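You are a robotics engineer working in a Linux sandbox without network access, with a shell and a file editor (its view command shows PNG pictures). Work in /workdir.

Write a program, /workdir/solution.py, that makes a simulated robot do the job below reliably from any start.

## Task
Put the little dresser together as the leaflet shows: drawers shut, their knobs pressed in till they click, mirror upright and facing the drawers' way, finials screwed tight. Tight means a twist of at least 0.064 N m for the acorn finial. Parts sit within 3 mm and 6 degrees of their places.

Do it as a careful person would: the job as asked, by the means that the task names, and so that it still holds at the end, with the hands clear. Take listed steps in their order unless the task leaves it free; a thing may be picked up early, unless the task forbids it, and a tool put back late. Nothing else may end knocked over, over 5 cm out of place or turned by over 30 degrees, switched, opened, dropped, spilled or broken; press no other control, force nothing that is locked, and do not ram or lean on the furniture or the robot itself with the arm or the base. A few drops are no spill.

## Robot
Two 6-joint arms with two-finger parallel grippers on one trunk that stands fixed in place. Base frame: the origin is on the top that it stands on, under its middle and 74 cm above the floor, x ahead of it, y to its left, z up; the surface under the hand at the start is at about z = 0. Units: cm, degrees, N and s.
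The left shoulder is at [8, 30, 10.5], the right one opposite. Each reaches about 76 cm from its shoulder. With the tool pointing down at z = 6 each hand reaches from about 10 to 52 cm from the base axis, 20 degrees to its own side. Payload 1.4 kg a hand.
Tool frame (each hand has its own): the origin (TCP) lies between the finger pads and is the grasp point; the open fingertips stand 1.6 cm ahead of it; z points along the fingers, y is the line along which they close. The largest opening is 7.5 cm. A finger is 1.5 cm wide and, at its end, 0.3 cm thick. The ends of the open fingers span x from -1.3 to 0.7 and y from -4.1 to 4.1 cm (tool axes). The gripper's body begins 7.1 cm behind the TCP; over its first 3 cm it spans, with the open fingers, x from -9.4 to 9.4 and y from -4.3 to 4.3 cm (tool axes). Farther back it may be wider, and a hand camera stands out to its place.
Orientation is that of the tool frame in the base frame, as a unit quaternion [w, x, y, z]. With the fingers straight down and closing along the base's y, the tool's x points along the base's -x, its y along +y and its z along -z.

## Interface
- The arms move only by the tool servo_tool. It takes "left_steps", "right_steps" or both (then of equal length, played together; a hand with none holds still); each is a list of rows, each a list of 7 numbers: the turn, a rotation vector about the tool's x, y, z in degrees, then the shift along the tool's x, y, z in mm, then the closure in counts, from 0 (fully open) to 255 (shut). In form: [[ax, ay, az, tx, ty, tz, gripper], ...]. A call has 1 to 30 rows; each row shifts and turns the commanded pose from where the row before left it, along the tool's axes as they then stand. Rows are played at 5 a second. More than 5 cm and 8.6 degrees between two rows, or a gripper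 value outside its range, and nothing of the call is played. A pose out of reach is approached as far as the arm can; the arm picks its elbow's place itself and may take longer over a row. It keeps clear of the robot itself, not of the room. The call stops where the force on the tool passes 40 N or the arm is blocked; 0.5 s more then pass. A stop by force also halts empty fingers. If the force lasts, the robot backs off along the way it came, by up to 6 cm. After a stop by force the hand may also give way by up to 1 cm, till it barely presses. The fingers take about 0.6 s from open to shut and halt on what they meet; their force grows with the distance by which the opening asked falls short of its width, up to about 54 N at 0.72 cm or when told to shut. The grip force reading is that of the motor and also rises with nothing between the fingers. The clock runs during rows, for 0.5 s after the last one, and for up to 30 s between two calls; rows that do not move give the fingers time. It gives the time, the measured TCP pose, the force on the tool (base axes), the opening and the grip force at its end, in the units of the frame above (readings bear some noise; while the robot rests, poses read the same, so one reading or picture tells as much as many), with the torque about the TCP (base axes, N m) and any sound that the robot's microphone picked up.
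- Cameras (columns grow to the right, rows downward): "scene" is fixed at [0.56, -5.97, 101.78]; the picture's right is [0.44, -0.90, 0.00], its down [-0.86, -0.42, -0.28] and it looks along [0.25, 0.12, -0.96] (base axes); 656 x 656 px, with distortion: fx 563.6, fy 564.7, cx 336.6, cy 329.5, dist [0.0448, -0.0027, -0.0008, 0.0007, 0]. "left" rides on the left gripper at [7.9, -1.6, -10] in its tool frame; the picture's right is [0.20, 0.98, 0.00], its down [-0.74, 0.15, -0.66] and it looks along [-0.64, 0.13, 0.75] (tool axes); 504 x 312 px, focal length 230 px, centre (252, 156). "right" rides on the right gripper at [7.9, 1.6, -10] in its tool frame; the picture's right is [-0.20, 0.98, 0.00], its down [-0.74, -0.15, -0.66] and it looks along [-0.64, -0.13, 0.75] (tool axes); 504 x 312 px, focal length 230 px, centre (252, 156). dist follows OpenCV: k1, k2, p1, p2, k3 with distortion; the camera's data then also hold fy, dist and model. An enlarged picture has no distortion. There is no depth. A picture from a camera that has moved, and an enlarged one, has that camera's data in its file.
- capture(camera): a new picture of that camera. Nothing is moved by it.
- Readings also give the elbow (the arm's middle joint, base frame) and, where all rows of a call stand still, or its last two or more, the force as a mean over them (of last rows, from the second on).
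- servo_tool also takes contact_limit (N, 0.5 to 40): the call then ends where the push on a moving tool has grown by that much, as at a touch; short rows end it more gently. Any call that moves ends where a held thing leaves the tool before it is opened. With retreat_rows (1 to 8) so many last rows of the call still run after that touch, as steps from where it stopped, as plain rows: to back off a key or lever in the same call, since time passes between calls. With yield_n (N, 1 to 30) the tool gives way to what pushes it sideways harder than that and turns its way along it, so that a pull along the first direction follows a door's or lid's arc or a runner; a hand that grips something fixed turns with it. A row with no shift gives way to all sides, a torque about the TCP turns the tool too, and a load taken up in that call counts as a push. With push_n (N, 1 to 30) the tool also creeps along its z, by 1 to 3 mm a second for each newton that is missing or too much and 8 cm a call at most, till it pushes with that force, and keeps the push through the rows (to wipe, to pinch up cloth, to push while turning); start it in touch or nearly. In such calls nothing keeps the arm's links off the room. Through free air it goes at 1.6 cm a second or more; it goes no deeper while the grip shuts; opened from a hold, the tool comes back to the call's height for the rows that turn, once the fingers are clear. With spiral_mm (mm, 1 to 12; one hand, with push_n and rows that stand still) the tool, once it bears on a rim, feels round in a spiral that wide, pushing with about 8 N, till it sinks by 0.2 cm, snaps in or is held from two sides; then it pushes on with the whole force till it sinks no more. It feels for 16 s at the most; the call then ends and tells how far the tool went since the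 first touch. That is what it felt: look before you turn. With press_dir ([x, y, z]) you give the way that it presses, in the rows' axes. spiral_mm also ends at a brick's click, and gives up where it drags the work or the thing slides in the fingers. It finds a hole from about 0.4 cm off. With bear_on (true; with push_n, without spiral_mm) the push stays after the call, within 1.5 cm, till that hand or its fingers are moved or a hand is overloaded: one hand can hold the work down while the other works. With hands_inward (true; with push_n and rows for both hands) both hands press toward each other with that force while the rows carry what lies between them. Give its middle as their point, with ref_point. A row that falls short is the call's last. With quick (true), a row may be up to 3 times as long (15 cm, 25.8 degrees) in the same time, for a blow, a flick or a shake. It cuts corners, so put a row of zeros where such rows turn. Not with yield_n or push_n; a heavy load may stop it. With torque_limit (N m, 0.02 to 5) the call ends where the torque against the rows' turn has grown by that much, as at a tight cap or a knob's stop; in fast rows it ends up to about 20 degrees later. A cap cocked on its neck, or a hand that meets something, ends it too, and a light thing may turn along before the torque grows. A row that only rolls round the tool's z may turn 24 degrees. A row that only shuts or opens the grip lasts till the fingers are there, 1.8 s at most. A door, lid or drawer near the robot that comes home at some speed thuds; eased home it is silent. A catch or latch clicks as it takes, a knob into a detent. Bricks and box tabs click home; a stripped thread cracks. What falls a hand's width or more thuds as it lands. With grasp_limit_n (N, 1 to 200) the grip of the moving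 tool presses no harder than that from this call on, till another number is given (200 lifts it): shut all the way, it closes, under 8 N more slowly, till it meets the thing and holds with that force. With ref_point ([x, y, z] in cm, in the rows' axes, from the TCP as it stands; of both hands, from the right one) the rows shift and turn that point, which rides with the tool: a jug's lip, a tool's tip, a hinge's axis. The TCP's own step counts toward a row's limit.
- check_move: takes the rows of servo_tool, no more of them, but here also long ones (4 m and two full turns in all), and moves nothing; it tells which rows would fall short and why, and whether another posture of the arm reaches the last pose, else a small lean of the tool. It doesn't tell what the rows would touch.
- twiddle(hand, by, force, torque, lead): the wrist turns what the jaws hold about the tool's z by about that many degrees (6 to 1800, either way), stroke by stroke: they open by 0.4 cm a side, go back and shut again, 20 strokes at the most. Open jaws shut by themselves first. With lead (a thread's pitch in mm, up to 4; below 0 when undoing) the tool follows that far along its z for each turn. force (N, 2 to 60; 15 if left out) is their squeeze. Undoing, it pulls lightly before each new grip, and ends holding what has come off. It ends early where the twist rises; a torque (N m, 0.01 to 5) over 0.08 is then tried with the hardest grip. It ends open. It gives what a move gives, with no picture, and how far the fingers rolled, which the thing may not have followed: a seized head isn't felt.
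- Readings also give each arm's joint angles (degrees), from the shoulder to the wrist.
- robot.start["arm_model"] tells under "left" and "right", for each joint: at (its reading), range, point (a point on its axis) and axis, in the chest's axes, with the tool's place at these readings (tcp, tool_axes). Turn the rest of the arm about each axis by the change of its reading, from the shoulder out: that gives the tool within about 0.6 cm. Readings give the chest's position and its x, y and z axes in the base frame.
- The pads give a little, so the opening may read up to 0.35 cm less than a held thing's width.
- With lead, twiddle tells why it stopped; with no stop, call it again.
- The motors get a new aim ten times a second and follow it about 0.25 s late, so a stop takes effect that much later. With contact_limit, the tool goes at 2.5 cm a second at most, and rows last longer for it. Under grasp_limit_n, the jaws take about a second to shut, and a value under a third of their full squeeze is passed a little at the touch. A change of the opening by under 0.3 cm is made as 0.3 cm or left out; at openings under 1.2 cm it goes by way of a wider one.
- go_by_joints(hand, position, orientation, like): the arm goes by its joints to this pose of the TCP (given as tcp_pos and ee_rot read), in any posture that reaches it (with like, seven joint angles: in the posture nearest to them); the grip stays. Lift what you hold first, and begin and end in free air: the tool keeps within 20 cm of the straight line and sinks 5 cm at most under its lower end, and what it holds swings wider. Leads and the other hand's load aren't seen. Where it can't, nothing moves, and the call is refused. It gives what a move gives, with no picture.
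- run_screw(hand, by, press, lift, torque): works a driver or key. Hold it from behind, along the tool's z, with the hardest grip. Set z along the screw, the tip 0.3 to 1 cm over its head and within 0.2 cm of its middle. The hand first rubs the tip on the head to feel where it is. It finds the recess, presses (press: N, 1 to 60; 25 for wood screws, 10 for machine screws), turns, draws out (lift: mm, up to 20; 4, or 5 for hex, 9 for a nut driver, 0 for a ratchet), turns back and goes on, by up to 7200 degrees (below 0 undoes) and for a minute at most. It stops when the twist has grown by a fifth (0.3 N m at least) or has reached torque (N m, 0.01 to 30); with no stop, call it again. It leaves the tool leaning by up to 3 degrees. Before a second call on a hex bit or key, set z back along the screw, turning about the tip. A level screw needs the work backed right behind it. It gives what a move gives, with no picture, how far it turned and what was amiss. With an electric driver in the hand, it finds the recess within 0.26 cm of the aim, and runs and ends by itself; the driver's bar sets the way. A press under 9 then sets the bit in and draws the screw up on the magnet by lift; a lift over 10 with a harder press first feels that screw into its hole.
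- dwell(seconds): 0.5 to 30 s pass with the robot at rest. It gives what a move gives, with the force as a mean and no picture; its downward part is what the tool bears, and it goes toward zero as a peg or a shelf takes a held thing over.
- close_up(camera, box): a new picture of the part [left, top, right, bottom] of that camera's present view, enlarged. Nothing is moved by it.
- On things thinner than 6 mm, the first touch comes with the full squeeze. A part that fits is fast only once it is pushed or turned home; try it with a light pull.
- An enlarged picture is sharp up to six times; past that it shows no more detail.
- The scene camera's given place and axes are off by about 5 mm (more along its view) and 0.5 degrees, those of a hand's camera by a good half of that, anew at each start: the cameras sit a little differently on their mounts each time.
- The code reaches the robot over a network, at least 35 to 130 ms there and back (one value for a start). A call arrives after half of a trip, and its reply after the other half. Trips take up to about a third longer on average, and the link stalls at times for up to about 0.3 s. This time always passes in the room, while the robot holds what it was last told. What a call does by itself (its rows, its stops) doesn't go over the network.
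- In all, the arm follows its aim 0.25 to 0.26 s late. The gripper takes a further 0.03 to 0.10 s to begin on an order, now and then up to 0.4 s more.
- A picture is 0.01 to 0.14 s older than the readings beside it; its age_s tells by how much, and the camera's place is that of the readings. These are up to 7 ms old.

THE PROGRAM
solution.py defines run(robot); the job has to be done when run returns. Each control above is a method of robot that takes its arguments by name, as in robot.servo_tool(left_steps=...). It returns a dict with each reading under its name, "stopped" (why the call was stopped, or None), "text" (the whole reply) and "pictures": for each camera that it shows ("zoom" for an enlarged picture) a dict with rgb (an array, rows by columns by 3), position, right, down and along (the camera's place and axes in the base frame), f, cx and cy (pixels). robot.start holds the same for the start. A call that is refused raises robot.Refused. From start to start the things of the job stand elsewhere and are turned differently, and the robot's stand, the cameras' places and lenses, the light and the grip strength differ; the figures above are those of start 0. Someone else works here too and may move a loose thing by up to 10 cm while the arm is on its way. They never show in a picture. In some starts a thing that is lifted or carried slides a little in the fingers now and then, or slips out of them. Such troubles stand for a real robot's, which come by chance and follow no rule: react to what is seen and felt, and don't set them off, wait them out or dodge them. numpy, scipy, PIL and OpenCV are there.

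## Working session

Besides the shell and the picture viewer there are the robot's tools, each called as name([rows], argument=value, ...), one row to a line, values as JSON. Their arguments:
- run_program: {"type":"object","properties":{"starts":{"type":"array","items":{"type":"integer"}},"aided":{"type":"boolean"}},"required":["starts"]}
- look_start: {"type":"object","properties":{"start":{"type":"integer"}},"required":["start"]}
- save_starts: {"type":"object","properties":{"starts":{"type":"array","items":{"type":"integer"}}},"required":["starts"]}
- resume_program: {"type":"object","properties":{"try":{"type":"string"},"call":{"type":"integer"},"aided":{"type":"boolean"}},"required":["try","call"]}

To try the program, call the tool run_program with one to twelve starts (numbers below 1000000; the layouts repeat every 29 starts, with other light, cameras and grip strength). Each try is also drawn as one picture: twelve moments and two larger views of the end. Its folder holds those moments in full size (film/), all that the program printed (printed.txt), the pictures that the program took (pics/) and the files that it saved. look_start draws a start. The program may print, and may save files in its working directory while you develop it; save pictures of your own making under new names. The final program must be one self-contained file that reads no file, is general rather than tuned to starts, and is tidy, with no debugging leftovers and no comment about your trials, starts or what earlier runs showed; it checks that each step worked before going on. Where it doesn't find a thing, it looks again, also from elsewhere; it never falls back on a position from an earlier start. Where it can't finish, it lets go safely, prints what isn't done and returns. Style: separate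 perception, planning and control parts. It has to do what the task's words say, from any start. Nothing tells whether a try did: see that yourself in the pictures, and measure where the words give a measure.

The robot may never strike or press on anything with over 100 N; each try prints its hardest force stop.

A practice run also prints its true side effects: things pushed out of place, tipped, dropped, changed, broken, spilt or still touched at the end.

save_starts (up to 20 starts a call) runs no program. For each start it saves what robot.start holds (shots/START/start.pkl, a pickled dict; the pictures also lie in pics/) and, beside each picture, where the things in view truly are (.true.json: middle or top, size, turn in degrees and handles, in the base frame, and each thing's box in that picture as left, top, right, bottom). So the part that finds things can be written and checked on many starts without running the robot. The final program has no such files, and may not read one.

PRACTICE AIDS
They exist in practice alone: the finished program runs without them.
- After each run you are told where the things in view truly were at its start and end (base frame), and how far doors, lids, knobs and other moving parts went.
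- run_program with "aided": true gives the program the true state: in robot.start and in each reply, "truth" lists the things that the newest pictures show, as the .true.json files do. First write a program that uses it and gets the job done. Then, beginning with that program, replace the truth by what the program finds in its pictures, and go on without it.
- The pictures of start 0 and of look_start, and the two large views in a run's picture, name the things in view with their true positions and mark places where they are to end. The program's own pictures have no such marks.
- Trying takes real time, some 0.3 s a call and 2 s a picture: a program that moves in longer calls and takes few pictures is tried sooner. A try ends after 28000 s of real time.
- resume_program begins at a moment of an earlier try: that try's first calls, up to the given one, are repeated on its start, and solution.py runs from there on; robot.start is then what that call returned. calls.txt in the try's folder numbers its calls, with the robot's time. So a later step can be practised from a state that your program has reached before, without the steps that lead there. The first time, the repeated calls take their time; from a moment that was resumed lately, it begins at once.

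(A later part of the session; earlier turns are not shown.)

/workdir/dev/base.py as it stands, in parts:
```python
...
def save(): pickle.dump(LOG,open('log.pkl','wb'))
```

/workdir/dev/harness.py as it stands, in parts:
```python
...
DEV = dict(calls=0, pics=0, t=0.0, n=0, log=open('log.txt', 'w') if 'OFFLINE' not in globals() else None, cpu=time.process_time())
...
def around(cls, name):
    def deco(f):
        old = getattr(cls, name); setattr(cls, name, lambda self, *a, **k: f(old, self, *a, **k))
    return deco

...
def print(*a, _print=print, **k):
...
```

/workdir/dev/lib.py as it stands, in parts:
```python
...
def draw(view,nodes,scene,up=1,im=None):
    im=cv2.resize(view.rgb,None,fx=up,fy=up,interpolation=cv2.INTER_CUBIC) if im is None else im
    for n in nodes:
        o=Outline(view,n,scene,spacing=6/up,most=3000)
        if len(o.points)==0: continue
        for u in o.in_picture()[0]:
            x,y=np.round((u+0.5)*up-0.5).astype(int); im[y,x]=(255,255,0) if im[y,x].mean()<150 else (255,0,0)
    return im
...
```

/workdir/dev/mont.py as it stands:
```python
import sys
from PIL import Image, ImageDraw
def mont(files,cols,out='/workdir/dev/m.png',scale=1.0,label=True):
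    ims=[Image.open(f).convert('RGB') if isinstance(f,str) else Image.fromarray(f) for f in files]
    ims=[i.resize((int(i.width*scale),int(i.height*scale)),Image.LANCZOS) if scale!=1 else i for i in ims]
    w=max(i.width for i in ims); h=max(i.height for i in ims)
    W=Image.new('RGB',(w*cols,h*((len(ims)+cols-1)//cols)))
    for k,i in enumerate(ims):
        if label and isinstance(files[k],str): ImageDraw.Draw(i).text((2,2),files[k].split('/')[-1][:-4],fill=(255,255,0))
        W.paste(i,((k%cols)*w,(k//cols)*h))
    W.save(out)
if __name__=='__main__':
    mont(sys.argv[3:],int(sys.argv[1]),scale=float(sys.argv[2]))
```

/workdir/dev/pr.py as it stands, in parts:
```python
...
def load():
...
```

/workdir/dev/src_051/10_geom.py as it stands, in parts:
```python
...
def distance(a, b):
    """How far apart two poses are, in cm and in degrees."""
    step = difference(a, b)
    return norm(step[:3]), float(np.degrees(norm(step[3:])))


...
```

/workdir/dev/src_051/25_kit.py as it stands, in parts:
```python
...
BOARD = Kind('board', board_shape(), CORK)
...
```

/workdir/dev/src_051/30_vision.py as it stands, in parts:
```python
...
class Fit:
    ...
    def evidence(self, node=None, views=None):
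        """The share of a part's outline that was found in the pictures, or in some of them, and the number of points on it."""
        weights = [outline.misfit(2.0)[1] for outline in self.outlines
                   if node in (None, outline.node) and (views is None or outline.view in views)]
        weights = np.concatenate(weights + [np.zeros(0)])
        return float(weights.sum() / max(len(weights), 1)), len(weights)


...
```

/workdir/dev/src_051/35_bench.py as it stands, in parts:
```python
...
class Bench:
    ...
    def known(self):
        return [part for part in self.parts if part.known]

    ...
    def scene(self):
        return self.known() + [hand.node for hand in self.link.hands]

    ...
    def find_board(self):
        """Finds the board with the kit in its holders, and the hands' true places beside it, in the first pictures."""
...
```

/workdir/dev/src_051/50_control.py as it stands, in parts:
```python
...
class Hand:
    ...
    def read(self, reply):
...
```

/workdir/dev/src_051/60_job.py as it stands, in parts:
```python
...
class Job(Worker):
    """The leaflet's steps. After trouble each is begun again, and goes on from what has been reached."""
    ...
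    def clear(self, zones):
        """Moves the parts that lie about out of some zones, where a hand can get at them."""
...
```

```bash
cd /workdir; cat src/30_vision.py
```

```text
# ======================================================================================================
# Perception: finding shapes in pictures and fitting their edges
# ======================================================================================================

# Looks of each material: log brightness beside the board's cork, log red over green, log blue over green.
LOOKS = np.array([(-0.1, -0.37, 0.02), (0.48, 0.09, -0.12), (0.21, 0.19, -0.29), (-0.1, 0.24, -0.72),
                  (-0.35, 0.55, 0.06), (0.3, 0.03, -0.03), (0.0, 0.0, 0.0), (-0.8, 0.02, -0.02),
                  (0.0, 0.26, -0.28), (0.24, 0.04, -0.03)], np.float32)
LOOK_SPREADS = np.array([(0.4, 0.12, 0.06), (0.2, 0.035, 0.045), (0.22, 0.04, 0.055), (0.4, 0.08, 0.16),
                         (0.3, 0.1, 0.07), (9, 9, 9), (9, 9, 9), (0.4, 0.05, 0.05),
                         (0.16, 0.04, 0.045), (0.3, 0.035, 0.04)], np.float32)


def twist_matrix(frame):
    """Turns a small step along and about a frame's axes into the step of the frame that it is given in."""
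    result = np.zeros((6, 6))
    result[:3, :3] = result[3:, 3:] = frame[:3, :3]
    result[:3, 3:] = np.cross(frame[:3, 3], frame[:3, :3].T).T
    return result


class Node:
    """A frame whose pose is estimated: a hand, a camera or a part. A child rides with its parent."""

    def __init__(self, name, local=np.eye(4), shape=None, parent=None):
        self.name, self.shape, self.parent = name, shape, parent
        self.local, self.cov = local.copy(), np.zeros((6, 6))

    @property
    def pose(self):
        return self.local if self.parent is None else self.parent.pose @ self.local

    def chain(self):
        return [self] + (self.parent.chain() if self.parent else [])

    def place(self, frame):
        self.local = frame.copy() if self.parent is None else inverse(self.parent.pose) @ frame

    def doubt(self, cm, degrees, about=None):
        """Sets how unsure the pose is, along and about the axes of a frame (by default its own)."""
        spread = np.r_[np.broadcast_to(cm, 3), np.radians(np.broadcast_to(degrees, 3))]
        root = (np.eye(6) if about is None else twist_matrix(inverse(self.pose) @ about)) * spread
        self.cov = root @ root.T


def camera_pose(picture):
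    axes = np.c_[picture['right'], picture['down'], picture['along']]
    return pose(picture['position'], Rotation.from_matrix(axes).as_matrix())


class View:
    """A picture with its lens. The camera's node has x to the right, y down and z along the view.

    Screens are spheres that may hide things: the robot's arms."""

    def __init__(self, picture, camera, screens=np.zeros((0, 4))):
        self.camera, self.screens, self.rgb = camera, screens, np.ascontiguousarray(picture['rgb'])
        self.focal = np.array([picture['f'], picture.get('fy', picture['f'])], float)
        self.centre = np.array([picture['cx'], picture['cy']], float) - 0.5
        if picture.get('dist') is not None:
            lens = np.array([[self.focal[0], 0, self.centre[0]], [0, self.focal[1], self.centre[1]], [0, 0, 1]])
            self.rgb = cv2.undistort(self.rgb, lens, np.asarray(picture['dist'], float))
        self.size = np.array(self.rgb.shape[1::-1])
        smooth = cv2.GaussianBlur(self.rgb.astype(np.float32), (0, 0), 0.7)
        logs = np.log(smooth + 12)
        self.looks = np.dstack([np.log(smooth @ np.float32([0.3, 0.59, 0.11]) + 20),
                                logs[..., 0] - logs[..., 1], logs[..., 2] - logs[..., 1]]).astype(np.float32)

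    def frozen(self):
        """The same view, but its camera stays where it is now."""
        view = copy.copy(self)
        view.camera = Node(self.camera.name, self.camera.pose)
        return view

    def project(self, points):
        """Pixels and depths of points in the base frame."""
        local = apply(inverse(self.camera.pose), points)
        return local[..., :2] / np.maximum(local[..., 2:], 1e-3) * self.focal + self.centre, local[..., 2]

    def rays(self, pixels):
        plane = (np.asarray(pixels, float) - self.centre) / self.focal
        return unit(np.concatenate([plane, np.ones_like(plane[..., :1])], -1) @ self.camera.pose[:3, :3].T)

    def inside(self, pixels, border=0):
        return np.all((pixels >= border) & (pixels <= self.size - 1 - border), -1)

    def sample(self, pixels):
        pixels = np.asarray(pixels, np.float32)
        return cv2.remap(self.looks, pixels[..., 0], pixels[..., 1], cv2.INTER_LINEAR, borderMode=cv2.BORDER_REPLICATE)

    def likeness(self):
        """For each pixel, the chance of each material. The cork, where it shows, sets the exposure and the cast."""
        pixels = self.looks[::4, ::4].reshape(-1, 3)
        cork = pixels[np.abs(pixels[:, 1:] - LOOKS[CORK, 1:]).max(1) < 0.09]
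        cast_of_light = np.median(cork, 0) - LOOKS[CORK] if len(cork) > 0.03 * len(pixels) else (4.85, 0, 0)
        offs = (self.looks[:, :, None] - np.float32(cast_of_light) - LOOKS) / LOOK_SPREADS
        chances = (1 + np.sum(offs ** 2, 3) / 5) ** -4 / np.sqrt(LOOK_SPREADS.prod(1))
        return chances / (chances.sum(2, keepdims=True) + 0.01)


def cast(nodes, eye, rays):
    """What rays meet first among the nodes: distance, index of the node, material and normal."""
    depth, owner = np.full(len(rays), 1e3), np.full(len(rays), -1)
    material, normal = np.full(len(rays), UNKNOWN), np.zeros((len(rays), 3))
    for index, node in enumerate(nodes):
        frame = node.pose
        far, stuff, face = node.shape.cast(apply(inverse(frame), eye), rays @ frame[:3, :3])
        first = far < depth
        depth[first], owner[first], material[first] = far[first], index, stuff[first]
        normal[first] = face[first] @ frame[:3, :3].T
    return depth, owner, material, normal


def screened(spheres, eye, rays):
    """Distance along each ray to the first of the spheres that it passes through."""
    centres = spheres[:, :3] - eye
    along = rays @ centres.T
    inside = (np.sum(centres ** 2, 1) - along ** 2 < spheres[:, 3] ** 2) & (along > spheres[:, 3])
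    return np.where(inside, along, 1e3).min(1, initial=1e3)


class Outline:
    """Points on the edges of one part that a view should show, with the change of looks across each."""

    def __init__(self, view, node, scene, spacing=4.0, most=300):
        self.view, self.node = view, node
        frame, eye = node.pose, view.camera.pose[:3, 3]
        edges = node.shape.edges
        front = np.einsum('nkc,nc->nk', edges[:, 2:], apply(inverse(frame), eye) - edges[:, 0]) > 0
        rim = front[:, 0] != front[:, 1]
        crease = node.shape.creased & (np.sum(edges[:, 2] * edges[:, 3], 1) < 0.87) & front.all(1)
        ends = apply(frame, edges[:, :2])
        pixels, depths = view.project(ends)
        far = np.maximum(np.linalg.norm(ends.mean(1) - eye, axis=1), 8)
        lengths = np.where(depths.min(1) > 2, np.linalg.norm(pixels[:, 1] - pixels[:, 0], axis=1), 1e9)
        lengths = np.minimum(lengths, 1.5 * np.linalg.norm(ends[:, 1] - ends[:, 0], axis=1) * view.focal[0] / far)
        lengths *= (rim | crease) & (depths.max(1) > 2)
        total = np.r_[0, np.cumsum(lengths)]
        marks = np.arange(spacing / 2, total[-1], spacing)
        self.edge = np.searchsorted(total, marks) - 1
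        self.share = (marks - total[self.edge]) / lengths[self.edge]
        self.points = edges[self.edge, 0] + self.share[:, None] * (edges[self.edge, 1] - edges[self.edge, 0])
        self.tangents = unit(edges[self.edge, 1] - edges[self.edge, 0])
        self.change = self.known = np.zeros(len(marks))
        pixels, depths = view.project(apply(frame, self.points))
        self._keep(np.flatnonzero(view.inside(pixels, 3) & (depths > 2)), 3 * most)
        if len(self.points):
            self._keep(self._telling(scene, eye), most)
        self.anchor, self.normals = self.in_picture()

    def _keep(self, chosen, most):
        chosen = chosen[np.linspace(0, len(chosen) - 1, min(len(chosen), most)).astype(int)]
        for name in ('edge', 'share', 'points', 'tangents', 'change', 'known'):
            setattr(self, name, getattr(self, name)[chosen])

    def _telling(self, scene, eye):
        """Casts rays to both sides of each point and gives the points that are seen and whose sides differ."""
        world = apply(self.node.pose, self.points)
        pixels, normals = self.in_picture()
        offsets = np.array([-0.25, 0.25, -1.6, 1.6])
        rays = self.view.rays(pixels[None] + offsets[:, None, None] * normals[None]).reshape(-1, 3)
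        depth, owner, material, normal = cast(scene, eye, rays)
        depth, owner, material = (a.reshape(4, -1) for a in (depth, owner, material))
        normal = normal.reshape(4, -1, 3)
        far = np.linalg.norm(world - eye, axis=1)
        slack = 0.03 + 2.5 * far / self.view.focal[0]
        own = owner == scene.index(self.node)
        seen = (own[:2] & (np.abs(depth[:2] - far) < 3 * slack)).any(0) & (depth[:2] > far - 3 * slack).all(0)
        seen &= screened(self.view.screens, eye, rays[:len(far)]) > far
        jump = np.abs(depth[0] - depth[1]) > 2 * slack
        differs = jump | (material[0] != material[1]) | (np.sum(normal[0] * normal[1], 1) < 0.8)
        clear = (own[2:] | (depth[2:] > far - 4 * slack)).all(0)
        looks = LOOKS[material[2:]]
        looks[..., 0] += 0.45 * (np.clip(normal[2:, :, 2], -0.5, 1) - 1)
        self.change = looks[1] - looks[0]
        self.known = ~np.isin(material[2:], (UNKNOWN, GLASS, STEEL)).any(0)
        return np.flatnonzero(seen & differs & clear)

    def in_picture(self):
        """Pixels of the points and the unit normals of their edges."""
        frame = self.node.pose
        pixels = self.view.project(apply(frame, self.points))[0]
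        along = unit(self.view.project(apply(frame, self.points + 0.01 * self.tangents))[0] - pixels)
        return pixels, np.c_[-along[:, 1], along[:, 0]]

    def strengths(self, reach):
        """For steps from -reach to reach across each point, how well the picture agrees with the edge expected."""
        line = self.anchor[:, None] + np.arange(-reach - 1, reach + 2)[None, :, None] * self.normals[:, None]
        along = np.c_[self.normals[:, 1], -self.normals[:, 0]][:, None]
        profile = sum(self.view.sample(line + k * along) for k in (-1.5, 0, 1.5)) / 3
        slope, known = (profile[:, 2:] - profile[:, :-2]) / 2, self.known[:, None]
        tint, expected = self.change[:, None, 1:], self.change[:, None, 0]
        size = np.linalg.norm(tint, axis=2)
        hue = np.sum(slope[..., 1:] * tint, 2) / np.maximum(size, 1e-6)
        light = np.where(known & (np.abs(expected) > 0.3) & (slope[..., 0] * expected < 0), 0.35, 1) * np.abs(slope[..., 0])
        tinted = np.clip(hue / (0.04 * size + 1e-6), 0.15, 1) * np.hypot(light, np.maximum(hue, 0))
        plain = np.hypot(light, 0.6 * np.linalg.norm(slope[..., 1:], axis=2))
        return np.where(known & (size > 0.2), tinted, plain) * self.view.inside(line[:, 1:-1], 1)

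    def peaks(self, reach):
        """Where the strengths peak (pixels off each point) and how far each peak is to be trusted."""
        strength = self.strengths(reach + 1)
        left, mid, right = strength[:, :-2], strength[:, 1:-1], strength[:, 2:]
        peaks = np.where((mid > left) & (mid >= right), mid, 0)
        places = np.arange(-reach, reach + 1) + 0.5 * (left - right) / np.minimum(left - 2 * mid + right, -1e-9) * (peaks > 0)
        nearby = cv2.dilate(peaks, np.ones((1, 9)))
        return places, peaks ** 2 / (peaks ** 2 + 0.025 ** 2) * (0.4 + 0.6 * peaks / np.maximum(nearby, 1e-6))

    def search(self, reach):
        self.found, self.trust = self.peaks(reach)
        self.grain = 0.8 + 0.012 * self.view.focal[0] / np.median(self.view.project(apply(self.node.pose, self.points))[1])

    def misfit(self, width):
        """Distance (pixels) from each point to its likeliest edge, and the weight that it deserves."""
        moved = np.sum((self.view.project(apply(self.node.pose, self.points))[0] - self.anchor) * self.normals, 1)
        gaps = self.found - moved[:, None]
        weights = self.trust / (1 + (gaps / (width * self.grain)) ** 2) ** 2
        best = weights.argmax(1)[:, None]
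        return np.take_along_axis(gaps, best, 1)[:, 0], np.take_along_axis(weights, best, 1)[:, 0]

    def jacobian(self, free):
        """Motion of each point across its edge for small steps of the free nodes."""
        camera = self.view.camera.pose
        world = apply(self.node.pose, self.points)
        local = apply(inverse(camera), world)
        across = self.normals * self.view.focal / local[:, 2:]
        pull = np.c_[across, -np.sum(across * local[:, :2], 1) / local[:, 2]] @ camera[:3, :3].T
        result = np.zeros((len(world), 6 * len(free)))
        for index, node in enumerate(free):
            sign = (node in self.node.chain()) - (node in self.view.camera.chain())
            if sign:
                frame = node.pose
                result[:, 6 * index:6 * index + 6] = sign * np.c_[pull @ frame[:3, :3],
                                                                  np.cross(world - frame[:3, 3], pull) @ frame[:3, :3]]
        return result


class Fit:
    """Moves free nodes so that the edges of parts lie on the pictures' edges.

    Each node's covariance holds it near the pose that it had when the fit was set up."""

    def __init__(self, free, scene):
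        self.free, self.scene = list(free), scene
        self.priors = [node.local.copy() for node in free]
        self.cov = block_diag(*[node.cov + 1e-9 * np.eye(6) for node in free])
        self.held = np.linalg.inv(self.cov)
        self.outlines = []

    def undo(self):
        for node, prior in zip(self.free, self.priors):
            node.local = prior.copy()

    def cov_of(self, node):
        start = 6 * self.free.index(node)
        return self.cov[start:start + 6, start:start + 6]

    def _outlines(self, pairs, most):
        outlines = (Outline(view, node, self.scene, most=most if node in self.free else most // 2) for view, node in pairs)
        return [outline for outline in outlines if len(outline.points) > 5]

    def _step(self, step):
        for index, node in enumerate(self.free):
            node.local = displaced(node.local, step[6 * index:6 * index + 6])

    def hunt(self, pairs, nodes=None):
        """Tries many poses of some free nodes, as far off as their doubt allows, and goes to the best."""
        nodes = nodes or self.free
        random, reach = np.random.default_rng(0), 50
        root = np.linalg.cholesky(np.linalg.inv(self.held))
        root = root[:, np.repeat([node in nodes for node in self.free], 6)]
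        for scale in (1.0, 0.35):
            outlines = self._outlines(pairs, 160)
            if not outlines:
                return
            motion = np.vstack([outline.jacobian(self.free) for outline in outlines]) @ root
            _, sizes, axes = np.linalg.svd(motion / np.sqrt(len(motion)), full_matrices=False)
            if sizes[0] * scale < 1.2:
                return
            sizes, axes = sizes[sizes > 0.4], axes[sizes > 0.4]
            motion = (motion @ axes.T).astype(np.float32)
            trust = np.vstack([outline.peaks(reach)[1] for outline in outlines]).astype(np.float32)
            tries = np.vstack([np.zeros(len(sizes)), random.normal(0, 1.2 * scale, (2000, len(sizes)))])
            for blur in np.geomspace(np.clip(sizes[0] * scale / 5, 1, 4), 0.8, 7):
                table = cv2.GaussianBlur(trust, (25, 1), blur) * blur * 2.5
                table = np.pad(np.minimum(table, 1), ((0, 0), (1, 1)))
                places = np.clip(np.rint(tries.astype(np.float32) @ motion.T).astype(int) + reach + 1, 0, 2 * reach + 2)
                scores = table[np.arange(len(table)), places].mean(1) - 0.003 * np.sum(tries ** 2, 1)
                best = tries[np.argsort(-scores)[:25]]
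                noise = random.normal(size=(600, len(sizes))) * np.minimum(0.6 * scale, 1.2 * blur / sizes)
                tries = np.vstack([best, np.tile(best, (24, 1)) + noise])
            self._step(root @ axes.T @ best[0])
            if np.abs(motion @ best[0]).mean() < 3:
                return

    def refine(self, pairs, widths=(3.0, 1.8)):
        """Least squares on the nearest edges."""
        for widest in widths:
            self.outlines = self._outlines(pairs, 320)
            for outline in self.outlines:
                outline.search(10)
            for width in np.geomspace(widest, 1.0, 5):
                information = self.held.copy()
                pull = -self.held @ np.concatenate([difference(p, node.local) for p, node in zip(self.priors, self.free)])
                for outline in self.outlines:
                    gaps, weights = outline.misfit(width)
                    jacobian = outline.jacobian(self.free)
                    weighted = jacobian.T * weights / (2.0 * outline.grain) ** 2
                    information += weighted @ jacobian
                    pull += weighted @ gaps
                self._step(np.linalg.solve(information, pull))
        self.cov = np.linalg.inv(information)

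    def evidence(self, node=None, views=None):
        """The share of a part's outline that was found in the pictures, or in some of them, and the number of points on it."""
        weights = [outline.misfit(2.0)[1] for outline in self.outlines
                   if node in (None, outline.node) and (views is None or outline.view in views)]
        weights = np.concatenate(weights + [np.zeros(0)])
        return float(weights.sum() / max(len(weights), 1)), len(weights)


class ColourMap:
    """A view's materials, with what the known parts hide or explain."""

    STEP = 3

    def __init__(self, view, scene):
        self.view, self.chances = view, view.likeness()
        grid = np.stack(np.meshgrid(*(np.arange(1, size + 1, self.STEP) for size in view.size)), -1)
        eye, rays = view.camera.pose[:3, 3], view.rays(grid).reshape(-1, 3)
        depth, _, material, _ = cast(scene, eye, rays)
        depth = np.where(material == GLASS, 0, np.minimum(depth, screened(view.screens, eye, rays)))
        self.depth, self.material = depth.reshape(grid.shape[:2]), material.reshape(grid.shape[:2])

    def vote(self, points, materials):
        """The chance of the given material at each point, and whether the picture can tell."""
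        pixels, depths = self.view.project(points)
        usable = self.view.inside(pixels) & (depths > 3)
        u, v = np.moveaxis(np.where(usable[..., None], np.rint(pixels), 0).astype(int), -1, 0)
        far = np.linalg.norm(points - self.view.camera.pose[:3, 3], axis=-1)
        cell = v // self.STEP, u // self.STEP
        return self.chances[v, u, materials], usable & (self.depth[cell] > far - 1.5) & (self.material[cell] != materials)

    def samples(self, shape, frame, count):
        """Points that a shape at this pose shows, with their materials, and points just beside it."""
        eye, middle = self.view.camera.pose[:3, 3], apply(frame, shape.middle)
        ahead = unit(middle - eye)
        across = unit(np.cross(ahead, (0.3, 0.1, 0.9)))
        across = np.array([across, np.cross(ahead, across)])
        corners = apply(frame, shape.corners) - eye
        flat_corners = corners @ across.T / np.maximum(corners @ ahead, 3)[:, None]
        low, high = flat_corners.min(0), flat_corners.max(0)
        step = np.sqrt(np.prod(high - low)) / count
        grid = np.stack(np.meshgrid(*(np.arange(a - 2 * step, b + 2.5 * step, step) for a, b in zip(low, high))), -1)
        rays = unit(ahead + grid.reshape(-1, 2) @ across)
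        depth, _, material, _ = cast([Node('', frame, shape)], eye, rays)
        hit = depth < 1e3
        beside = (cv2.dilate(hit.reshape(grid.shape[:2]).astype(np.uint8), np.ones((3, 3))).ravel() > 0) & ~hit
        nearest = cv2.erode(depth.reshape(grid.shape[:2]), np.ones((3, 3))).ravel()
        hit &= ~np.isin(material, (GLASS, STEEL, DARK))
        return eye + rays[hit] * depth[hit, None], material[hit], eye + rays[beside] * nearest[beside, None]

    def match(self, shape, colour, frame, shifts, count):
        """How well the colours agree with the shape at a pose, for each of some shifts."""
        inner, materials, outer = self.samples(shape, frame, count)
        chance, usable = self.vote(inner + shifts[:, None], materials)
        score = np.sum(usable * (chance - 0.3), 1) / max(len(inner), 1)
        chance, usable = self.vote(outer + shifts[:, None], colour)
        return score - 0.6 * np.sum(usable * (chance - 0.2), 1) / max(len(outer), 1)


def likely_poses(maps, shape, colour, attitudes, spots, count=12, most=4):
    """The poses, each an attitude shifted to one of the spots, that the colours speak for most."""
    found, size = [], shape.radius
    if not len(spots):
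        return []
    tiles = np.unique(np.floor(spots[:, :2] / max(8.0, size)), axis=0, return_inverse=True)[1].ravel()
    for tile in range(tiles.max() + 1):
        near = spots[tiles == tile]
        middle = near.mean(0)
        seeing = [m for m in maps if m.view.inside(m.view.project(middle)[0], -200) and m.view.project(middle)[1] > 3]
        for attitude in attitudes if seeing else []:
            scores = sum(m.match(shape, colour, pose(middle) @ attitude, near - middle, count) for m in seeing)
            found.append((float(scores.max()), pose(near[scores.argmax()]) @ attitude))
    result = []
    for score, frame in sorted(found, key=lambda entry: -entry[0]):
        apart = [(norm(apply(frame, shape.middle) - apply(other, shape.middle)), distance(frame, other)[1]) for _, other in result]
        if len(result) < most and score > 0.1 and all(cm > 0.5 * size or degrees > 35 for cm, degrees in apart):
            result.append((score, frame))
    return result
```

```bash
cd /workdir; ls shots | tr '\n' ' '; echo; cat dev/s1.py; cat dev/lib.py; ls runs/052_start111 | grep -v '^[mp][0-9]' ; head -30 runs/052_start111/log.txt | cut -c1-260
```

```text
0 1 10 11 111 12 13 14 15 16 17 18 19 2 20 21 22 23 24 25 26 27 28 29 3 30 31 32 33 34 35 36 37 38 39 4 40 41 42 43 5 51 53 6 7 8 80 82 9 
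from lib import *
class R:
    class Refused(Exception): pass
    def __init__(s,st): s.start=pickle.load(open(f'/workdir/shots/{st}/start.pkl','rb'))
for a in sys.argv[1:]:
    if a.endswith('.py'): exec(open(a).read())
for st in [int(a) for a in sys.argv[1:] if a.isdigit()]:
    job=DEV['job']=Job(R(st)); B=job.bench; T=things(st)+things(st%29); t=time.process_time()
    tr=lambda n:[truepose(t) for t in T if n in t['name']]
    try: views=B.find_board()
    except Trouble as e: print(st,'NO BOARD'); continue
    out='%d cam %s board %.1f/%.1f'%(st,B.overhead.pose[:3,3].round(),*distance(B.board.pose,tr('board')[0]))
    ok=B.find(B.chest,views,B.board.middle,14); out+=' chest %.2f '%B.last_score+('%.1f/%.0f'%distance(B.chest.pose,tr('chest')[0]) if ok else 'NONE')
    if ok and max(np.array(distance(B.chest.pose,tr('chest')[0]))/(1.5,6))>1: out+=' WRONG'
    if ok and '-f' in sys.argv:
        for f in B.finials:
            ok=B.find(f,views,apply(B.board.pose,(25,-5,0)),24); out+=' fin %.2f '%B.last_score+('%.1f'%min(norm((f.middle-apply(p,f.shape.middle))[:2]) for p in tr('finial')) if ok else 'none')
    print(out,'%.0fs'%(time.process_time()-t),flush=True)
import sys,pickle,json,time,os,glob
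sys.path.insert(0,'/workdir/dev')
for _f in sorted(glob.glob('/workdir/src/*.py')): exec(compile(open(_f).read(),_f,'exec'))
OFFLINE=True
exec(compile(open('/workdir/dev/harness.py').read(),'/workdir/dev/harness.py','exec'))
from mont import mont
np.set_printoptions(precision=2,suppress=True,linewidth=200)
def campose(p):
    R=Rotation.from_matrix(np.c_[p['right'],p['down'],p['along']]).as_matrix(); return pose(p['position'],R)
def draw(view,nodes,scene,up=1,im=None):
    im=cv2.resize(view.rgb,None,fx=up,fy=up,interpolation=cv2.INTER_CUBIC) if im is None else im
    for n in nodes:
        o=Outline(view,n,scene,spacing=6/up,most=3000)
        if len(o.points)==0: continue
        for u in o.in_picture()[0]:
            x,y=np.round((u+0.5)*up-0.5).astype(int); im[y,x]=(255,255,0) if im[y,x].mean()<150 else (255,0,0)
    return im
MAKE={'little teal chest':'chest','little drawer':'drawer','scalloped rail':'rail','mirror post':'post','arched mirror':'mirror','brass drawer knob':'knob','acorn finial':'finial','dresser project board':'board'}
def truepose(t):
    k=MAKE[t['name']]; c=np.array(t['centre'],float); F=flat(*c,t['yaw'])
    if k=='board': return F@shift(z=-1.4)
    if k=='chest': return F@shift(z=-4.3)
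    if k=='drawer': return F@turn(EX,-1.8)@shift(y=-4.3)
    if k=='rail': return F@shift(z=-1.75)
    if k=='post': return F@shift(-0.5,0,-7.75)
    if k=='mirror': return F@shift(z=-7.2)
    if k=='knob': return F@turn(EX,-90)@shift(z=0.7)
    if k=='finial': return F@turn(EX,t['tilt'])@shift(z=-1.7)
def things(start):
    out=[]
    for c in ('scene','left','right'):
        for t in json.load(open(f'/workdir/shots/{start}/pics/000_{c}.true.json'))['things']:
            if t['name'] in MAKE and not any(t['centre']==o['centre'] and t['name']==o['name'] for o in out): out.append(t)
    return out
def why(room,q):
    arm,gr,fi,tools=room.body.spheres(np.atleast_2d(q),room.gap)
    for nm,s in (('arm',arm[:,4:]),('gripper',gr),('fingers',fi)):
        g=[round(float(box_gaps(s,[o])[0]),1) for o in room.obstacles]; print(nm,g,'other',bead_gaps(s,room.others).round(1),'self',bead_gaps(s,arm[:,:10]).round(1))
from PIL import Image
def load_measure(run,call):
    run=run if '/' in run else '/workdir/runs/'+run
    job,views,subjects=loads(open(f'{run}/m{call:04d}.pkl','rb').read(),None,None); DEV['job']=job
    for v in views:
        m=dict(v.meta); m['rgb']=np.array(Image.open(f"{run}/pics/{m['file']}.png" if m['file'].startswith('000') else f"{run}/p{m['file']}.png").convert('RGB')); size=v.size
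        View.__init__(v,m,v.camera,v.screens); v.meta=m
    return job,views,subjects
calls.txt
film
film.png
log.txt
pics
printed.txt
solution.py
state_chest_6.pkl
state_drawer1_61.pkl
state_drawer2_134.pkl
state_knob1_208.pkl
state_survey_0.pkl
truth.txt
[0 0s] == survey
[0 0s]   measure 1 drawer ev 0.00/0 mv 0.00/0.0 ABSENT drawer ev 0.90/314 mv 0.23/0.2 rail ev 0.00/0 mv 0.00/0.0 ABSENT post ev 0.00/0 mv 0.00/0.0 ABSENT post ev 0.00/0 mv 0.00/0.0 ABSENT mirror ev 0.00/0 mv 0.00/0.0 ABSENT hands 0.49/1.6 0.00/0.0 cpu 0.1
[0 0s]   measure 1 drawer ev 0.00/0 mv 0.00/0.0 ABSENT drawer ev 0.00/0 mv 0.00/0.0 ABSENT rail ev 0.00/0 mv 0.00/0.0 ABSENT post ev 0.00/0 mv 0.00/0.0 ABSENT post ev 0.00/0 mv 0.00/0.0 ABSENT mirror ev 0.00/0 mv 0.00/0.0 ABSENT hands 0.00/0.0 10.26/12.3 cpu 0
[0 0s]  find chest True 0.76 [29.13 -1.45  5.5 ] cpu 1.7
[0 0s]  find finial True 0.67 [ 26.18 -37.7    1.7 ] cpu 1.1
[0 0s]  find finial False 0.58 [ 22.28 -23.58   2.3 ] cpu 1.1
[2 20s]  travel left to [ 29.63 -20.83  16.78] q [-64.  36. -32. -41. -19. -72.] left [ 0.01  0.42  0.22 -0.03  0.16  0.09] cpu 0.2
[3 20s]   measure 1 finial ev 0.00/0 mv 0.00/0.0 ABSENT hands 1.28/1.6 0.00/0.0 cpu 0.2
[3 20s]  find finial False 0.58 [ 26.18 -37.7    1.7 ] cpu 0.3
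[4 20s]   measure 1 finial ev 0.00/0 mv 0.00/0.0 ABSENT hands 0.02/0.1 0.00/0.0 cpu 0.1
[4 20s]  find finial False 0.58 [ 26.18 -37.7    1.7 ] cpu 0.3
[6 29s]  travel left to [27.4  30.05 19.11] q [  0. -28.  22. -24.   0.   0.] left [ 0.1  -0.19 -0.24 -0.25 -0.34 -0.15] cpu 0.1
[6 29s] == chest
[6 29s] take chest left z [-0. -0. -1.] x [-1. -0.  0.] depth 1.0 score 24.50
[7 31s]   gap left 4.359999999999999 None -> 4.4 0.1
[8 34s]  travel left to [20.25  0.69 13.35] q [-57.  17.  -7. -10.  -0.  57.] left [-0.01  0.18 -0.49  0.24  0.12 -0.  ] cpu 0.0
[12 34s]   measure 4  hands 0.22/0.4 0.06/0.4 cpu 0.2
[12 34s]  review che 0.70/712 dra 0.80/657 dra 0.78/97 kno 0.16/178 kno 0.17/164 rai 0.62/62 pos 0.66/389 pos 0.18/176 mir 0.17/498 MISSING ['knob', 'knob', 'post', 'mirror'] cpu 1.1
[13 40s]  travel left to [34.39 31.79  8.01] q [ 10.  24.  -0. -10.  -6.  23.] left [-0.34 -0.42  0.34  0.48 -0.08  0.2 ] cpu 0.0
[14 40s]   measure 1 knob ev 0.00/0 mv 0.00/0.0 ABSENT hands 0.25/0.4 0.00/0.0 cpu 0.2
[14 40s]  find knob True 0.81 [34.89 26.89  1.61] cpu 0.2
[15 40s]  orient knob 0.78 [34.88 26.89  1.63] [ 1.   -0.03  0.01] was [ 1.   -0.03  0.03]
[15 40s]   measure 2 knob ev 0.77/331 mv 0.02/0.2 hands 0.03/0.1 0.00/0.0 cpu 0.1
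[16 44s]  travel left to [25.7  32.25  8.01] q [  3.   8.  20. -14.   3. -10.] left [ 0.44 -0.21 -0.47  0.06  0.08 -0.44] cpu 0.0
[17 44s]   measure 1 knob ev 0.00/0 mv 0.00/0.0 ABSENT hands 0.11/0.6 0.00/0.0 cpu 0.1
[17 44s]  find knob False 0.58 [26.55 32.48  2.39] cpu 0.1
[18 46s]  travel left to [25.95 32.42  8.37] q [  3.   8.  20. -14.   3. -10.] left [ 0.   -0.06  0.45 -0.48  0.25  0.38] cpu 0.0
[19 46s]   measure 1 knob ev 0.00/0 mv 0.00/0.0 ABSENT hands 0.05/0.2 0.00/0.0 cpu 0.1
[19 46s]  find knob False 0.58 [26.55 32.48  2.39] cpu 0.1
[20 50s]  travel left to [27.48 30.07 19.64] q [  0. -28.  22. -24.   0.   0.] left [-0.12  0.33  0.4  -0.27 -0.13 -0.14] cpu 0.0
```

save_starts(starts=[111,53,36,82,41,32,38,39,40,51,100,101,102,103,104,105,106,107,108,109])

```text
shots/111: start.pkl, pics/000_scene.true.json, pics/000_right.true.json, pics/000_left.true.json
shots/53: start.pkl, pics/000_scene.true.json, pics/000_right.true.json, pics/000_left.true.json
shots/36: start.pkl, pics/000_scene.true.json, pics/000_right.true.json, pics/000_left.true.json
shots/82: start.pkl, pics/000_scene.true.json, pics/000_right.true.json, pics/000_left.true.json
shots/41: start.pkl, pics/000_scene.true.json, pics/000_right.true.json, pics/000_left.true.json
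shots/32: start.pkl, pics/000_scene.true.json, pics/000_right.true.json, pics/000_left.true.json
shots/38: start.pkl, pics/000_scene.true.json, pics/000_right.true.json, pics/000_left.true.json
shots/39: start.pkl, pics/000_scene.true.json, pics/000_right.true.json, pics/000_left.true.json
shots/40: start.pkl, pics/000_scene.true.json, pics/000_right.true.json, pics/000_left.true.json
shots/51: start.pkl, pics/000_scene.true.json, pics/000_right.true.json, pics/000_left.true.json
shots/100: start.pkl, pics/000_scene.true.json, pics/000_right.true.json, pics/000_left.true.json
shots/101: start.pkl, pics/000_scene.true.json, pics/000_right.true.json, pics/000_left.true.json
shots/102: start.pkl, pics/000_scene.true.json, pics/000_right.true.json, pics/000_left.true.json
shots/103: start.pkl, pics/000_scene.true.json, pics/000_right.true.json, pics/000_left.true.json
shots/104: start.pkl, pics/000_scene.true.json, pics/000_right.true.json, pics/000_left.true.json
shots/105: start.pkl, pics/000_scene.true.json, pics/000_right.true.json, pics/000_left.true.json
shots/106: start.pkl, pics/000_scene.true.json, pics/000_right.true.json, pics/000_left.true.json
shots/107: start.pkl, pics/000_scene.true.json, pics/000_right.true.json, pics/000_left.true.json
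shots/108: start.pkl, pics/000_scene.true.json, pics/000_right.true.json, pics/000_left.true.json
shots/109: start.pkl, pics/000_scene.true.json, pics/000_right.true.json, pics/000_left.true.json
```

```bash
cd /workdir/dev; cat > s15.py <<'EOF'
from lib import *
class R:
    class Refused(Exception): pass
    def __init__(s,st): s.start=pickle.load(open(f'/workdir/shots/{st}/start.pkl','rb'))
for a in sys.argv[1:]:
    if a.endswith('.py'): exec(open(a).read())
notes=[]
@around(Bench,'measure')
def _(old,self,views,subjects=(),*a):
    h=[h for h in self.link.hands if h.camera is views[0].camera][0]; b=h.pose
    r=old(self,views,subjects,*a); f=self.last_fit
    notes.append('%s mv %.1f/%.1f all %.2f/%d board %.2f/%d seen %d off %s'%(h.side[0],*distance(b,h.pose),*f.evidence(),*f.evidence(self.board),len(r),h.offset.round().astype(int))); return r
ims=[]
for st in [int(a) for a in sys.argv[1:] if a.isdigit()]:
    job=DEV['job']=Job(R(st)); B=job.bench; notes.clear()
    try: views=B.find_board()
    except Trouble as e: print(st,'NO BOARD'); continue
    print(st,' | '.join(notes),flush=True)
    if '-d' in sys.argv:
        for v in views[1:]: ims.append(draw(v,B.known(),B.scene(),1))
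if ims:
    Image.fromarray(np.vstack([np.hstack(ims[i:i+2]) for i in range(0,len(ims),2)])).save('m.png')
EOF
(python3 s15.py $(seq 0 28) > /tmp/a.txt &  python3 s15.py 29 30 31 32 33 34 35 36 37 38 39 40 41 42 43 51 53 80 82 111 $(seq 100 109) > /tmp/b.txt; wait); cat /tmp/a.txt /tmp/b.txt
```

```text
0 l mv 0.6/2.2 all 0.82/346 board 0.65/125 seen 1 off [ 0 -1  2  0  0  2] | r mv 1.0/3.6 all 0.88/384 board 0.84/97 seen 1 off [ 0 -1  2  1  1  3]
1 l mv 0.6/3.3 all 0.87/378 board 0.83/124 seen 1 off [ 0  2 -3  2  1 -3] | r mv 1.2/4.8 all 0.84/392 board 0.79/72 seen 1 off [ 1 -4  2 -3  0 -4]
2 l mv 0.8/4.1 all 0.88/336 board 0.84/123 seen 1 off [-1 -2  2 -3  0 -1] | r mv 0.7/2.6 all 0.86/427 board 0.83/107 seen 1 off [ 0  0  0  1 -3  0]
3 l mv 0.5/1.1 all 0.82/480 board 0.70/160 seen 1 off [ 0  0 -1  1  0  1] | r mv 0.3/5.6 all 0.74/402 board 0.76/160 seen 2 off [ 0  2 -2  2  0 -5]
4 l mv 1.0/1.8 all 0.83/429 board 0.68/150 seen 1 off [-1  2 -3  2 -1  2] | r mv 0.7/3.1 all 0.90/352 board 0.88/93 seen 1 off [-1 -1  0 -1  0  3]
5 l mv 0.6/2.5 all 0.82/480 board 0.75/160 seen 1 off [ 1 -1  1  0 -1  1] | r mv 0.5/3.9 all 0.65/553 board 0.78/160 seen 3 off [ 1 -3  2 -2 -2 -4]
6 l mv 1.0/1.0 all 0.91/388 board 0.83/137 seen 1 off [-1  1 -2  0 -1  1] | r mv 0.9/3.5 all 0.87/349 board 0.84/91 seen 1 off [ 0  0 -1  0 -2  3]
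7 l mv 0.4/4.0 all 0.88/407 board 0.79/138 seen 1 off [ 1  2 -3  2 -1  2] | r mv 0.7/4.8 all 0.81/418 board 0.83/117 seen 1 off [ 1  5 -8  6  1  2]
8 l mv 0.9/2.3 all 0.90/387 board 0.83/135 seen 1 off [-2  0  0  0  1  1] | r mv 1.5/2.9 all 0.60/373 board 0.62/95 seen 1 off [-1  3 -1  0 -1  3]
9 l mv 0.2/5.4 all 0.87/480 board 0.70/160 seen 1 off [ 1 -1  1 -1 -1  4] | r mv 0.4/1.4 all 0.87/404 board 0.81/95 seen 1 off [ 1 -1  0 -1 -1  0]
10 l mv 0.7/1.0 all 0.91/394 board 0.85/125 seen 1 off [ 1  0  0  1  0 -2] | r mv 0.7/2.2 all 0.78/472 board 0.76/152 seen 1 off [ 1  3 -4  3  0 -1]
11 l mv 0.7/3.1 all 0.91/355 board 0.87/124 seen 1 off [-2 -1  0  0  1 -1] | r mv 0.6/3.2 all 0.75/683 board 0.79/160 seen 3 off [-1  1 -1  0  1  4]
12 l mv 0.8/2.7 all 0.88/351 board 0.83/118 seen 1 off [-1  2 -4  3  0 -2] | r mv 0.6/2.0 all 0.89/421 board 0.83/101 seen 1 off [ 0  0 -1  0 -1  1]
13 l mv 0.4/4.8 all 0.91/386 board 0.83/136 seen 1 off [ 0 -3  4 -5  1  2] | r mv 1.4/4.7 all 0.65/360 board 0.85/93 seen 1 off [-1  3 -1  0  0 -3]
14 l mv 0.6/3.5 all 0.88/398 board 0.81/129 seen 1 off [ 0  2 -3  4  0  1] | r mv 0.4/2.9 all 0.86/375 board 0.85/96 seen 1 off [0 0 0 0 2 3]
15 l mv 0.6/5.1 all 0.89/387 board 0.81/137 seen 1 off [ 0  0 -1  0  1  5] | r mv 0.7/7.2 all 0.88/316 board 0.85/92 seen 1 off [-1  1 -1  0  0 -7]
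16 l mv 0.2/0.6 all 0.92/385 board 0.85/133 seen 1 off [ 0 -1  0  0  0  0] | r mv 0.2/1.7 all 0.85/358 board 0.85/94 seen 1 off [ 0  0 -1  1  1  1]
17 l mv 0.6/2.2 all 0.93/349 board 0.88/113 seen 1 off [ 1  0 -1  2 -1 -2] | r mv 0.4/6.3 all 0.79/415 board 0.65/95 seen 1 off [ 2 -3  3 -3 -2  4]
18 l mv 0.6/3.2 all 0.91/386 board 0.84/131 seen 1 off [-1  1 -2  1  2 -1] | r mv 0.8/4.0 all 0.86/350 board 0.84/92 seen 1 off [ 0  0 -1  0 -2 -4]
19 l mv 2.3/2.0 all 0.86/446 board 0.85/126 seen 1 off [-1 -5  6 -1  2  0] | r mv 1.4/2.2 all 0.75/480 board 0.75/160 seen 1 off [ 1 -2  3  0 -1  0]
20 l mv 1.4/2.7 all 0.88/480 board 0.75/160 seen 1 off [ 1  0  0  3  0 -2] | r mv 1.0/1.5 all 0.72/480 board 0.83/160 seen 1 off [ 2 -1  1  0 -1  0]
21 l mv 0.4/1.9 all 0.87/393 board 0.75/134 seen 1 off [ 1  2 -3  3  0 -1] | r mv 0.5/3.3 all 0.88/282 board 0.86/89 seen 1 off [ 1  1 -1  1 -1  1]
22 l mv 0.7/4.0 all 0.87/449 board 0.83/129 seen 1 off [ 0 -3  2 -3 -1  1] | r mv 0.3/5.1 all 0.75/627 board 0.77/160 seen 4 off [-1  3 -3  3  1 -3]
23 l mv 0.5/2.5 all 0.86/376 board 0.78/130 seen 1 off [ 0  3 -4  4  1  1] | r mv 0.4/2.0 all 0.86/361 board 0.86/96 seen 1 off [ 0  1 -3  3  2  0]
24 l mv 1.6/1.4 all 0.88/472 board 0.79/152 seen 1 off [ 1 -3  4  0 -1 -1] | r mv 1.0/3.9 all 0.71/321 board 0.74/150 seen 1 off [ 1  4 -4  4 -1 -2]
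25 l mv 0.4/1.7 all 0.83/480 board 0.73/160 seen 1 off [ 0  1 -2  2 -1 -1] | r mv 0.2/0.9 all 0.79/432 board 0.71/160 seen 3 off [0 0 0 0 1 0]
26 l mv 0.7/4.4 all 0.90/391 board 0.81/143 seen 1 off [ 0  0 -1  2  1  4] | r mv 0.7/1.8 all 0.75/466 board 0.76/160 seen 2 off [ 0 -3  2 -1 -1 -1]
27 l mv 1.0/2.3 all 0.89/313 board 0.83/112 seen 1 off [ 2 -1  0 -1 -1  0] | r mv 1.1/2.3 all 0.86/280 board 0.80/103 seen 1 off [ 1  1 -1  0  0 -4]
28 l mv 1.4/1.9 all 0.81/388 board 0.77/127 seen 1 off [-2  3 -5  3  0  0] | r mv 1.3/2.3 all 0.85/420 board 0.81/100 seen 1 off [-2  0 -1 -1  0  0]
29 l mv 0.4/3.5 all 0.90/344 board 0.86/123 seen 1 off [0 0 0 0 1 3] | r mv 0.4/4.0 all 0.91/248 board 0.85/93 seen 1 off [ 1  1 -1  1  0  3]
30 l mv 1.0/2.8 all 0.85/386 board 0.82/125 seen 1 off [-2  1 -1  2  1  0] | r mv 0.8/4.3 all 0.84/393 board 0.81/73 seen 1 off [-2 -3  4 -4  0 -1]
31 l mv 0.6/3.9 all 0.87/340 board 0.84/124 seen 1 off [-1 -2  1 -3  0 -2] | r mv 0.3/2.6 all 0.87/418 board 0.81/100 seen 1 off [ 1  0  0  0 -2  0]
32 l mv 0.9/1.8 all 0.84/477 board 0.73/157 seen 1 off [ 0 -2  2  0  0  2] | r mv 0.6/5.2 all 0.67/449 board 0.70/160 seen 2 off [ 0  2 -3  3 -1 -4]
33 l mv 0.7/2.0 all 0.83/425 board 0.66/150 seen 1 off [ 0  0 -1  2 -1  1] | r mv 0.3/3.2 all 0.84/332 board 0.83/91 seen 1 off [ 1 -1  1 -1  0  2]
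34 l mv 0.9/2.1 all 0.84/480 board 0.75/160 seen 1 off [ 1 -2  1  0 -1  1] | r mv 0.8/3.6 all 0.64/538 board 0.75/160 seen 3 off [ 1 -3  3 -1 -1 -4]
35 l mv 0.8/1.2 all 0.89/381 board 0.82/132 seen 1 off [-1  0 -1  0 -1  0] | r mv 0.7/3.1 all 0.86/354 board 0.82/92 seen 1 off [ 0 -1  1  0 -2  2]
36 l mv 2.0/3.1 all 0.81/405 board 0.73/139 seen 1 off [ 0  6 -9  4 -1  2] | r mv 0.9/2.6 all 0.81/425 board 0.78/126 seen 1 off [-1  3 -6  3  1  3]
37 l mv 0.5/2.5 all 0.89/381 board 0.82/134 seen 1 off [-1 -1  1  0  2  0] | r mv 1.5/3.6 all 0.57/391 board 0.70/108 seen 1 off [0 2 1 0 0 3]
38 l mv 0.9/4.7 all 0.85/480 board 0.70/160 seen 1 off [ 0  0 -1  0 -1  5] | r mv 0.7/1.0 all 0.83/408 board 0.85/88 seen 1 off [-1 -1  1 -1 -1  1]
39 l mv 0.6/1.6 all 0.89/389 board 0.83/126 seen 1 off [-1 -1  1  0 -1 -1] | r mv 0.6/2.7 all 0.79/470 board 0.78/150 seen 1 off [-1  1 -2  3  0 -1]
40 l mv 1.0/3.1 all 0.86/377 board 0.85/119 seen 1 off [-1 -2  2  0  1 -1] | r mv 0.9/3.2 all 0.76/713 board 0.82/160 seen 3 off [ 0 -1  1  1  1  3]
41 l mv 0.4/2.9 all 0.86/344 board 0.82/118 seen 1 off [ 0  1 -3  2  0 -2] | r mv 0.2/1.9 all 0.86/422 board 0.79/102 seen 1 off [ 1 -1  0  0 -1  1]
42 l mv 0.4/4.9 all 0.85/394 board 0.77/140 seen 1 off [-1 -4  4 -5  1  2] | r mv 1.1/4.9 all 0.68/364 board 0.86/93 seen 1 off [-1  2  0  1  0 -3]
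43 l mv 0.4/3.4 all 0.90/392 board 0.81/126 seen 1 off [ 0  3 -4  5  0  0] | r mv 0.4/2.8 all 0.87/360 board 0.86/95 seen 1 off [ 0 -1  0  0  2  2]
51 l mv 0.6/4.0 all 0.89/446 board 0.83/126 seen 1 off [ 2 -4  4 -4 -1 -1] | r mv 0.8/4.9 all 0.78/704 board 0.83/160 seen 4 off [ 0  3 -3  3  1 -4]
53 l mv 1.3/1.6 all 0.88/462 board 0.81/142 seen 1 off [ 2 -2  2  0 -2 -2] | r mv 3.7/8.5 all 0.36/160 board 0.36/160 seen 0 off [ 0  2  6  0  1 -3]
80 l mv 0.7/4.0 all 0.82/449 board 0.80/129 seen 1 off [ 0 -4  3 -3 -1  1] | r mv 0.5/5.2 all 0.76/671 board 0.78/160 seen 4 off [-2  2 -2  3  1 -2]
82 l mv 0.7/1.7 all 0.88/459 board 0.81/139 seen 1 off [ 0 -1  1  0 -2  0] | r mv 4.0/4.1 all 0.42/415 board 0.54/160 seen 1 off [  3   4 -14  13   0  -3]
111 l mv 0.6/1.6 all 0.87/452 board 0.79/138 seen 1 off [ 1  0  0  1 -2 -2] | r mv 0.0/0.0 all 0.00/0 board 0.00/0 seen 0 off [0 0 0 0 0 0]
100 l mv 0.5/4.7 all 0.88/384 board 0.80/138 seen 1 off [-1 -4  4 -4  2  2] | r mv 0.5/3.8 all 0.87/352 board 0.85/86 seen 1 off [-1 -1  1 -2  1 -2]
101 l mv 0.6/3.2 all 0.90/393 board 0.81/129 seen 1 off [ 0  3 -5  5  0  1] | r mv 0.5/2.8 all 0.85/359 board 0.83/95 seen 1 off [-1  0 -1  0  2  3]
102 l mv 0.5/4.8 all 0.91/383 board 0.84/136 seen 1 off [ 0 -1  1  0  1  5] | r mv 0.4/7.0 all 0.85/261 board 0.82/90 seen 1 off [-1 -1  1 -1  0 -6]
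103 l mv 0.9/0.6 all 0.92/390 board 0.85/131 seen 1 off [ 1 -1  2 -1  0 -1] | r mv 1.0/2.2 all 0.88/355 board 0.84/93 seen 1 off [ 1  0 -1  2  1  1]
104 l mv 0.3/2.5 all 0.92/349 board 0.87/113 seen 1 off [ 1  1 -2  2 -2 -2] | r mv 0.3/5.4 all 0.79/424 board 0.82/104 seen 1 off [ 1 -1  1 -1 -2  3]
105 l mv 1.3/3.1 all 0.88/392 board 0.80/131 seen 1 off [ 1  0 -1  1  2 -3] | r mv 1.4/3.8 all 0.87/346 board 0.85/91 seen 1 off [ 2  0 -1  0 -1 -6]
106 l mv 1.4/2.1 all 0.89/443 board 0.85/123 seen 1 off [ 1 -2  2  0  2 -1] | r mv 1.2/1.6 all 0.71/480 board 0.74/160 seen 1 off [ 2  0  0  1 -1 -1]
107 l mv 1.0/2.8 all 0.88/479 board 0.76/159 seen 1 off [ 1  2 -3  4  1 -2] | r mv 0.9/1.2 all 0.71/480 board 0.84/160 seen 1 off [ 2  0  0  0 -1 -1]
108 l mv 0.7/1.9 all 0.89/391 board 0.75/137 seen 1 off [ 0  1 -1  3  0  0] | r mv 0.3/3.7 all 0.86/357 board 0.86/93 seen 1 off [ 1  0 -1  1 -1  3]
109 l mv 0.5/4.0 all 0.88/457 board 0.85/137 seen 1 off [ 0 -3  3 -4 -1  1] | r mv 0.5/4.7 all 0.76/656 board 0.79/160 seen 4 off [-1  4 -4  3  1 -2]
```

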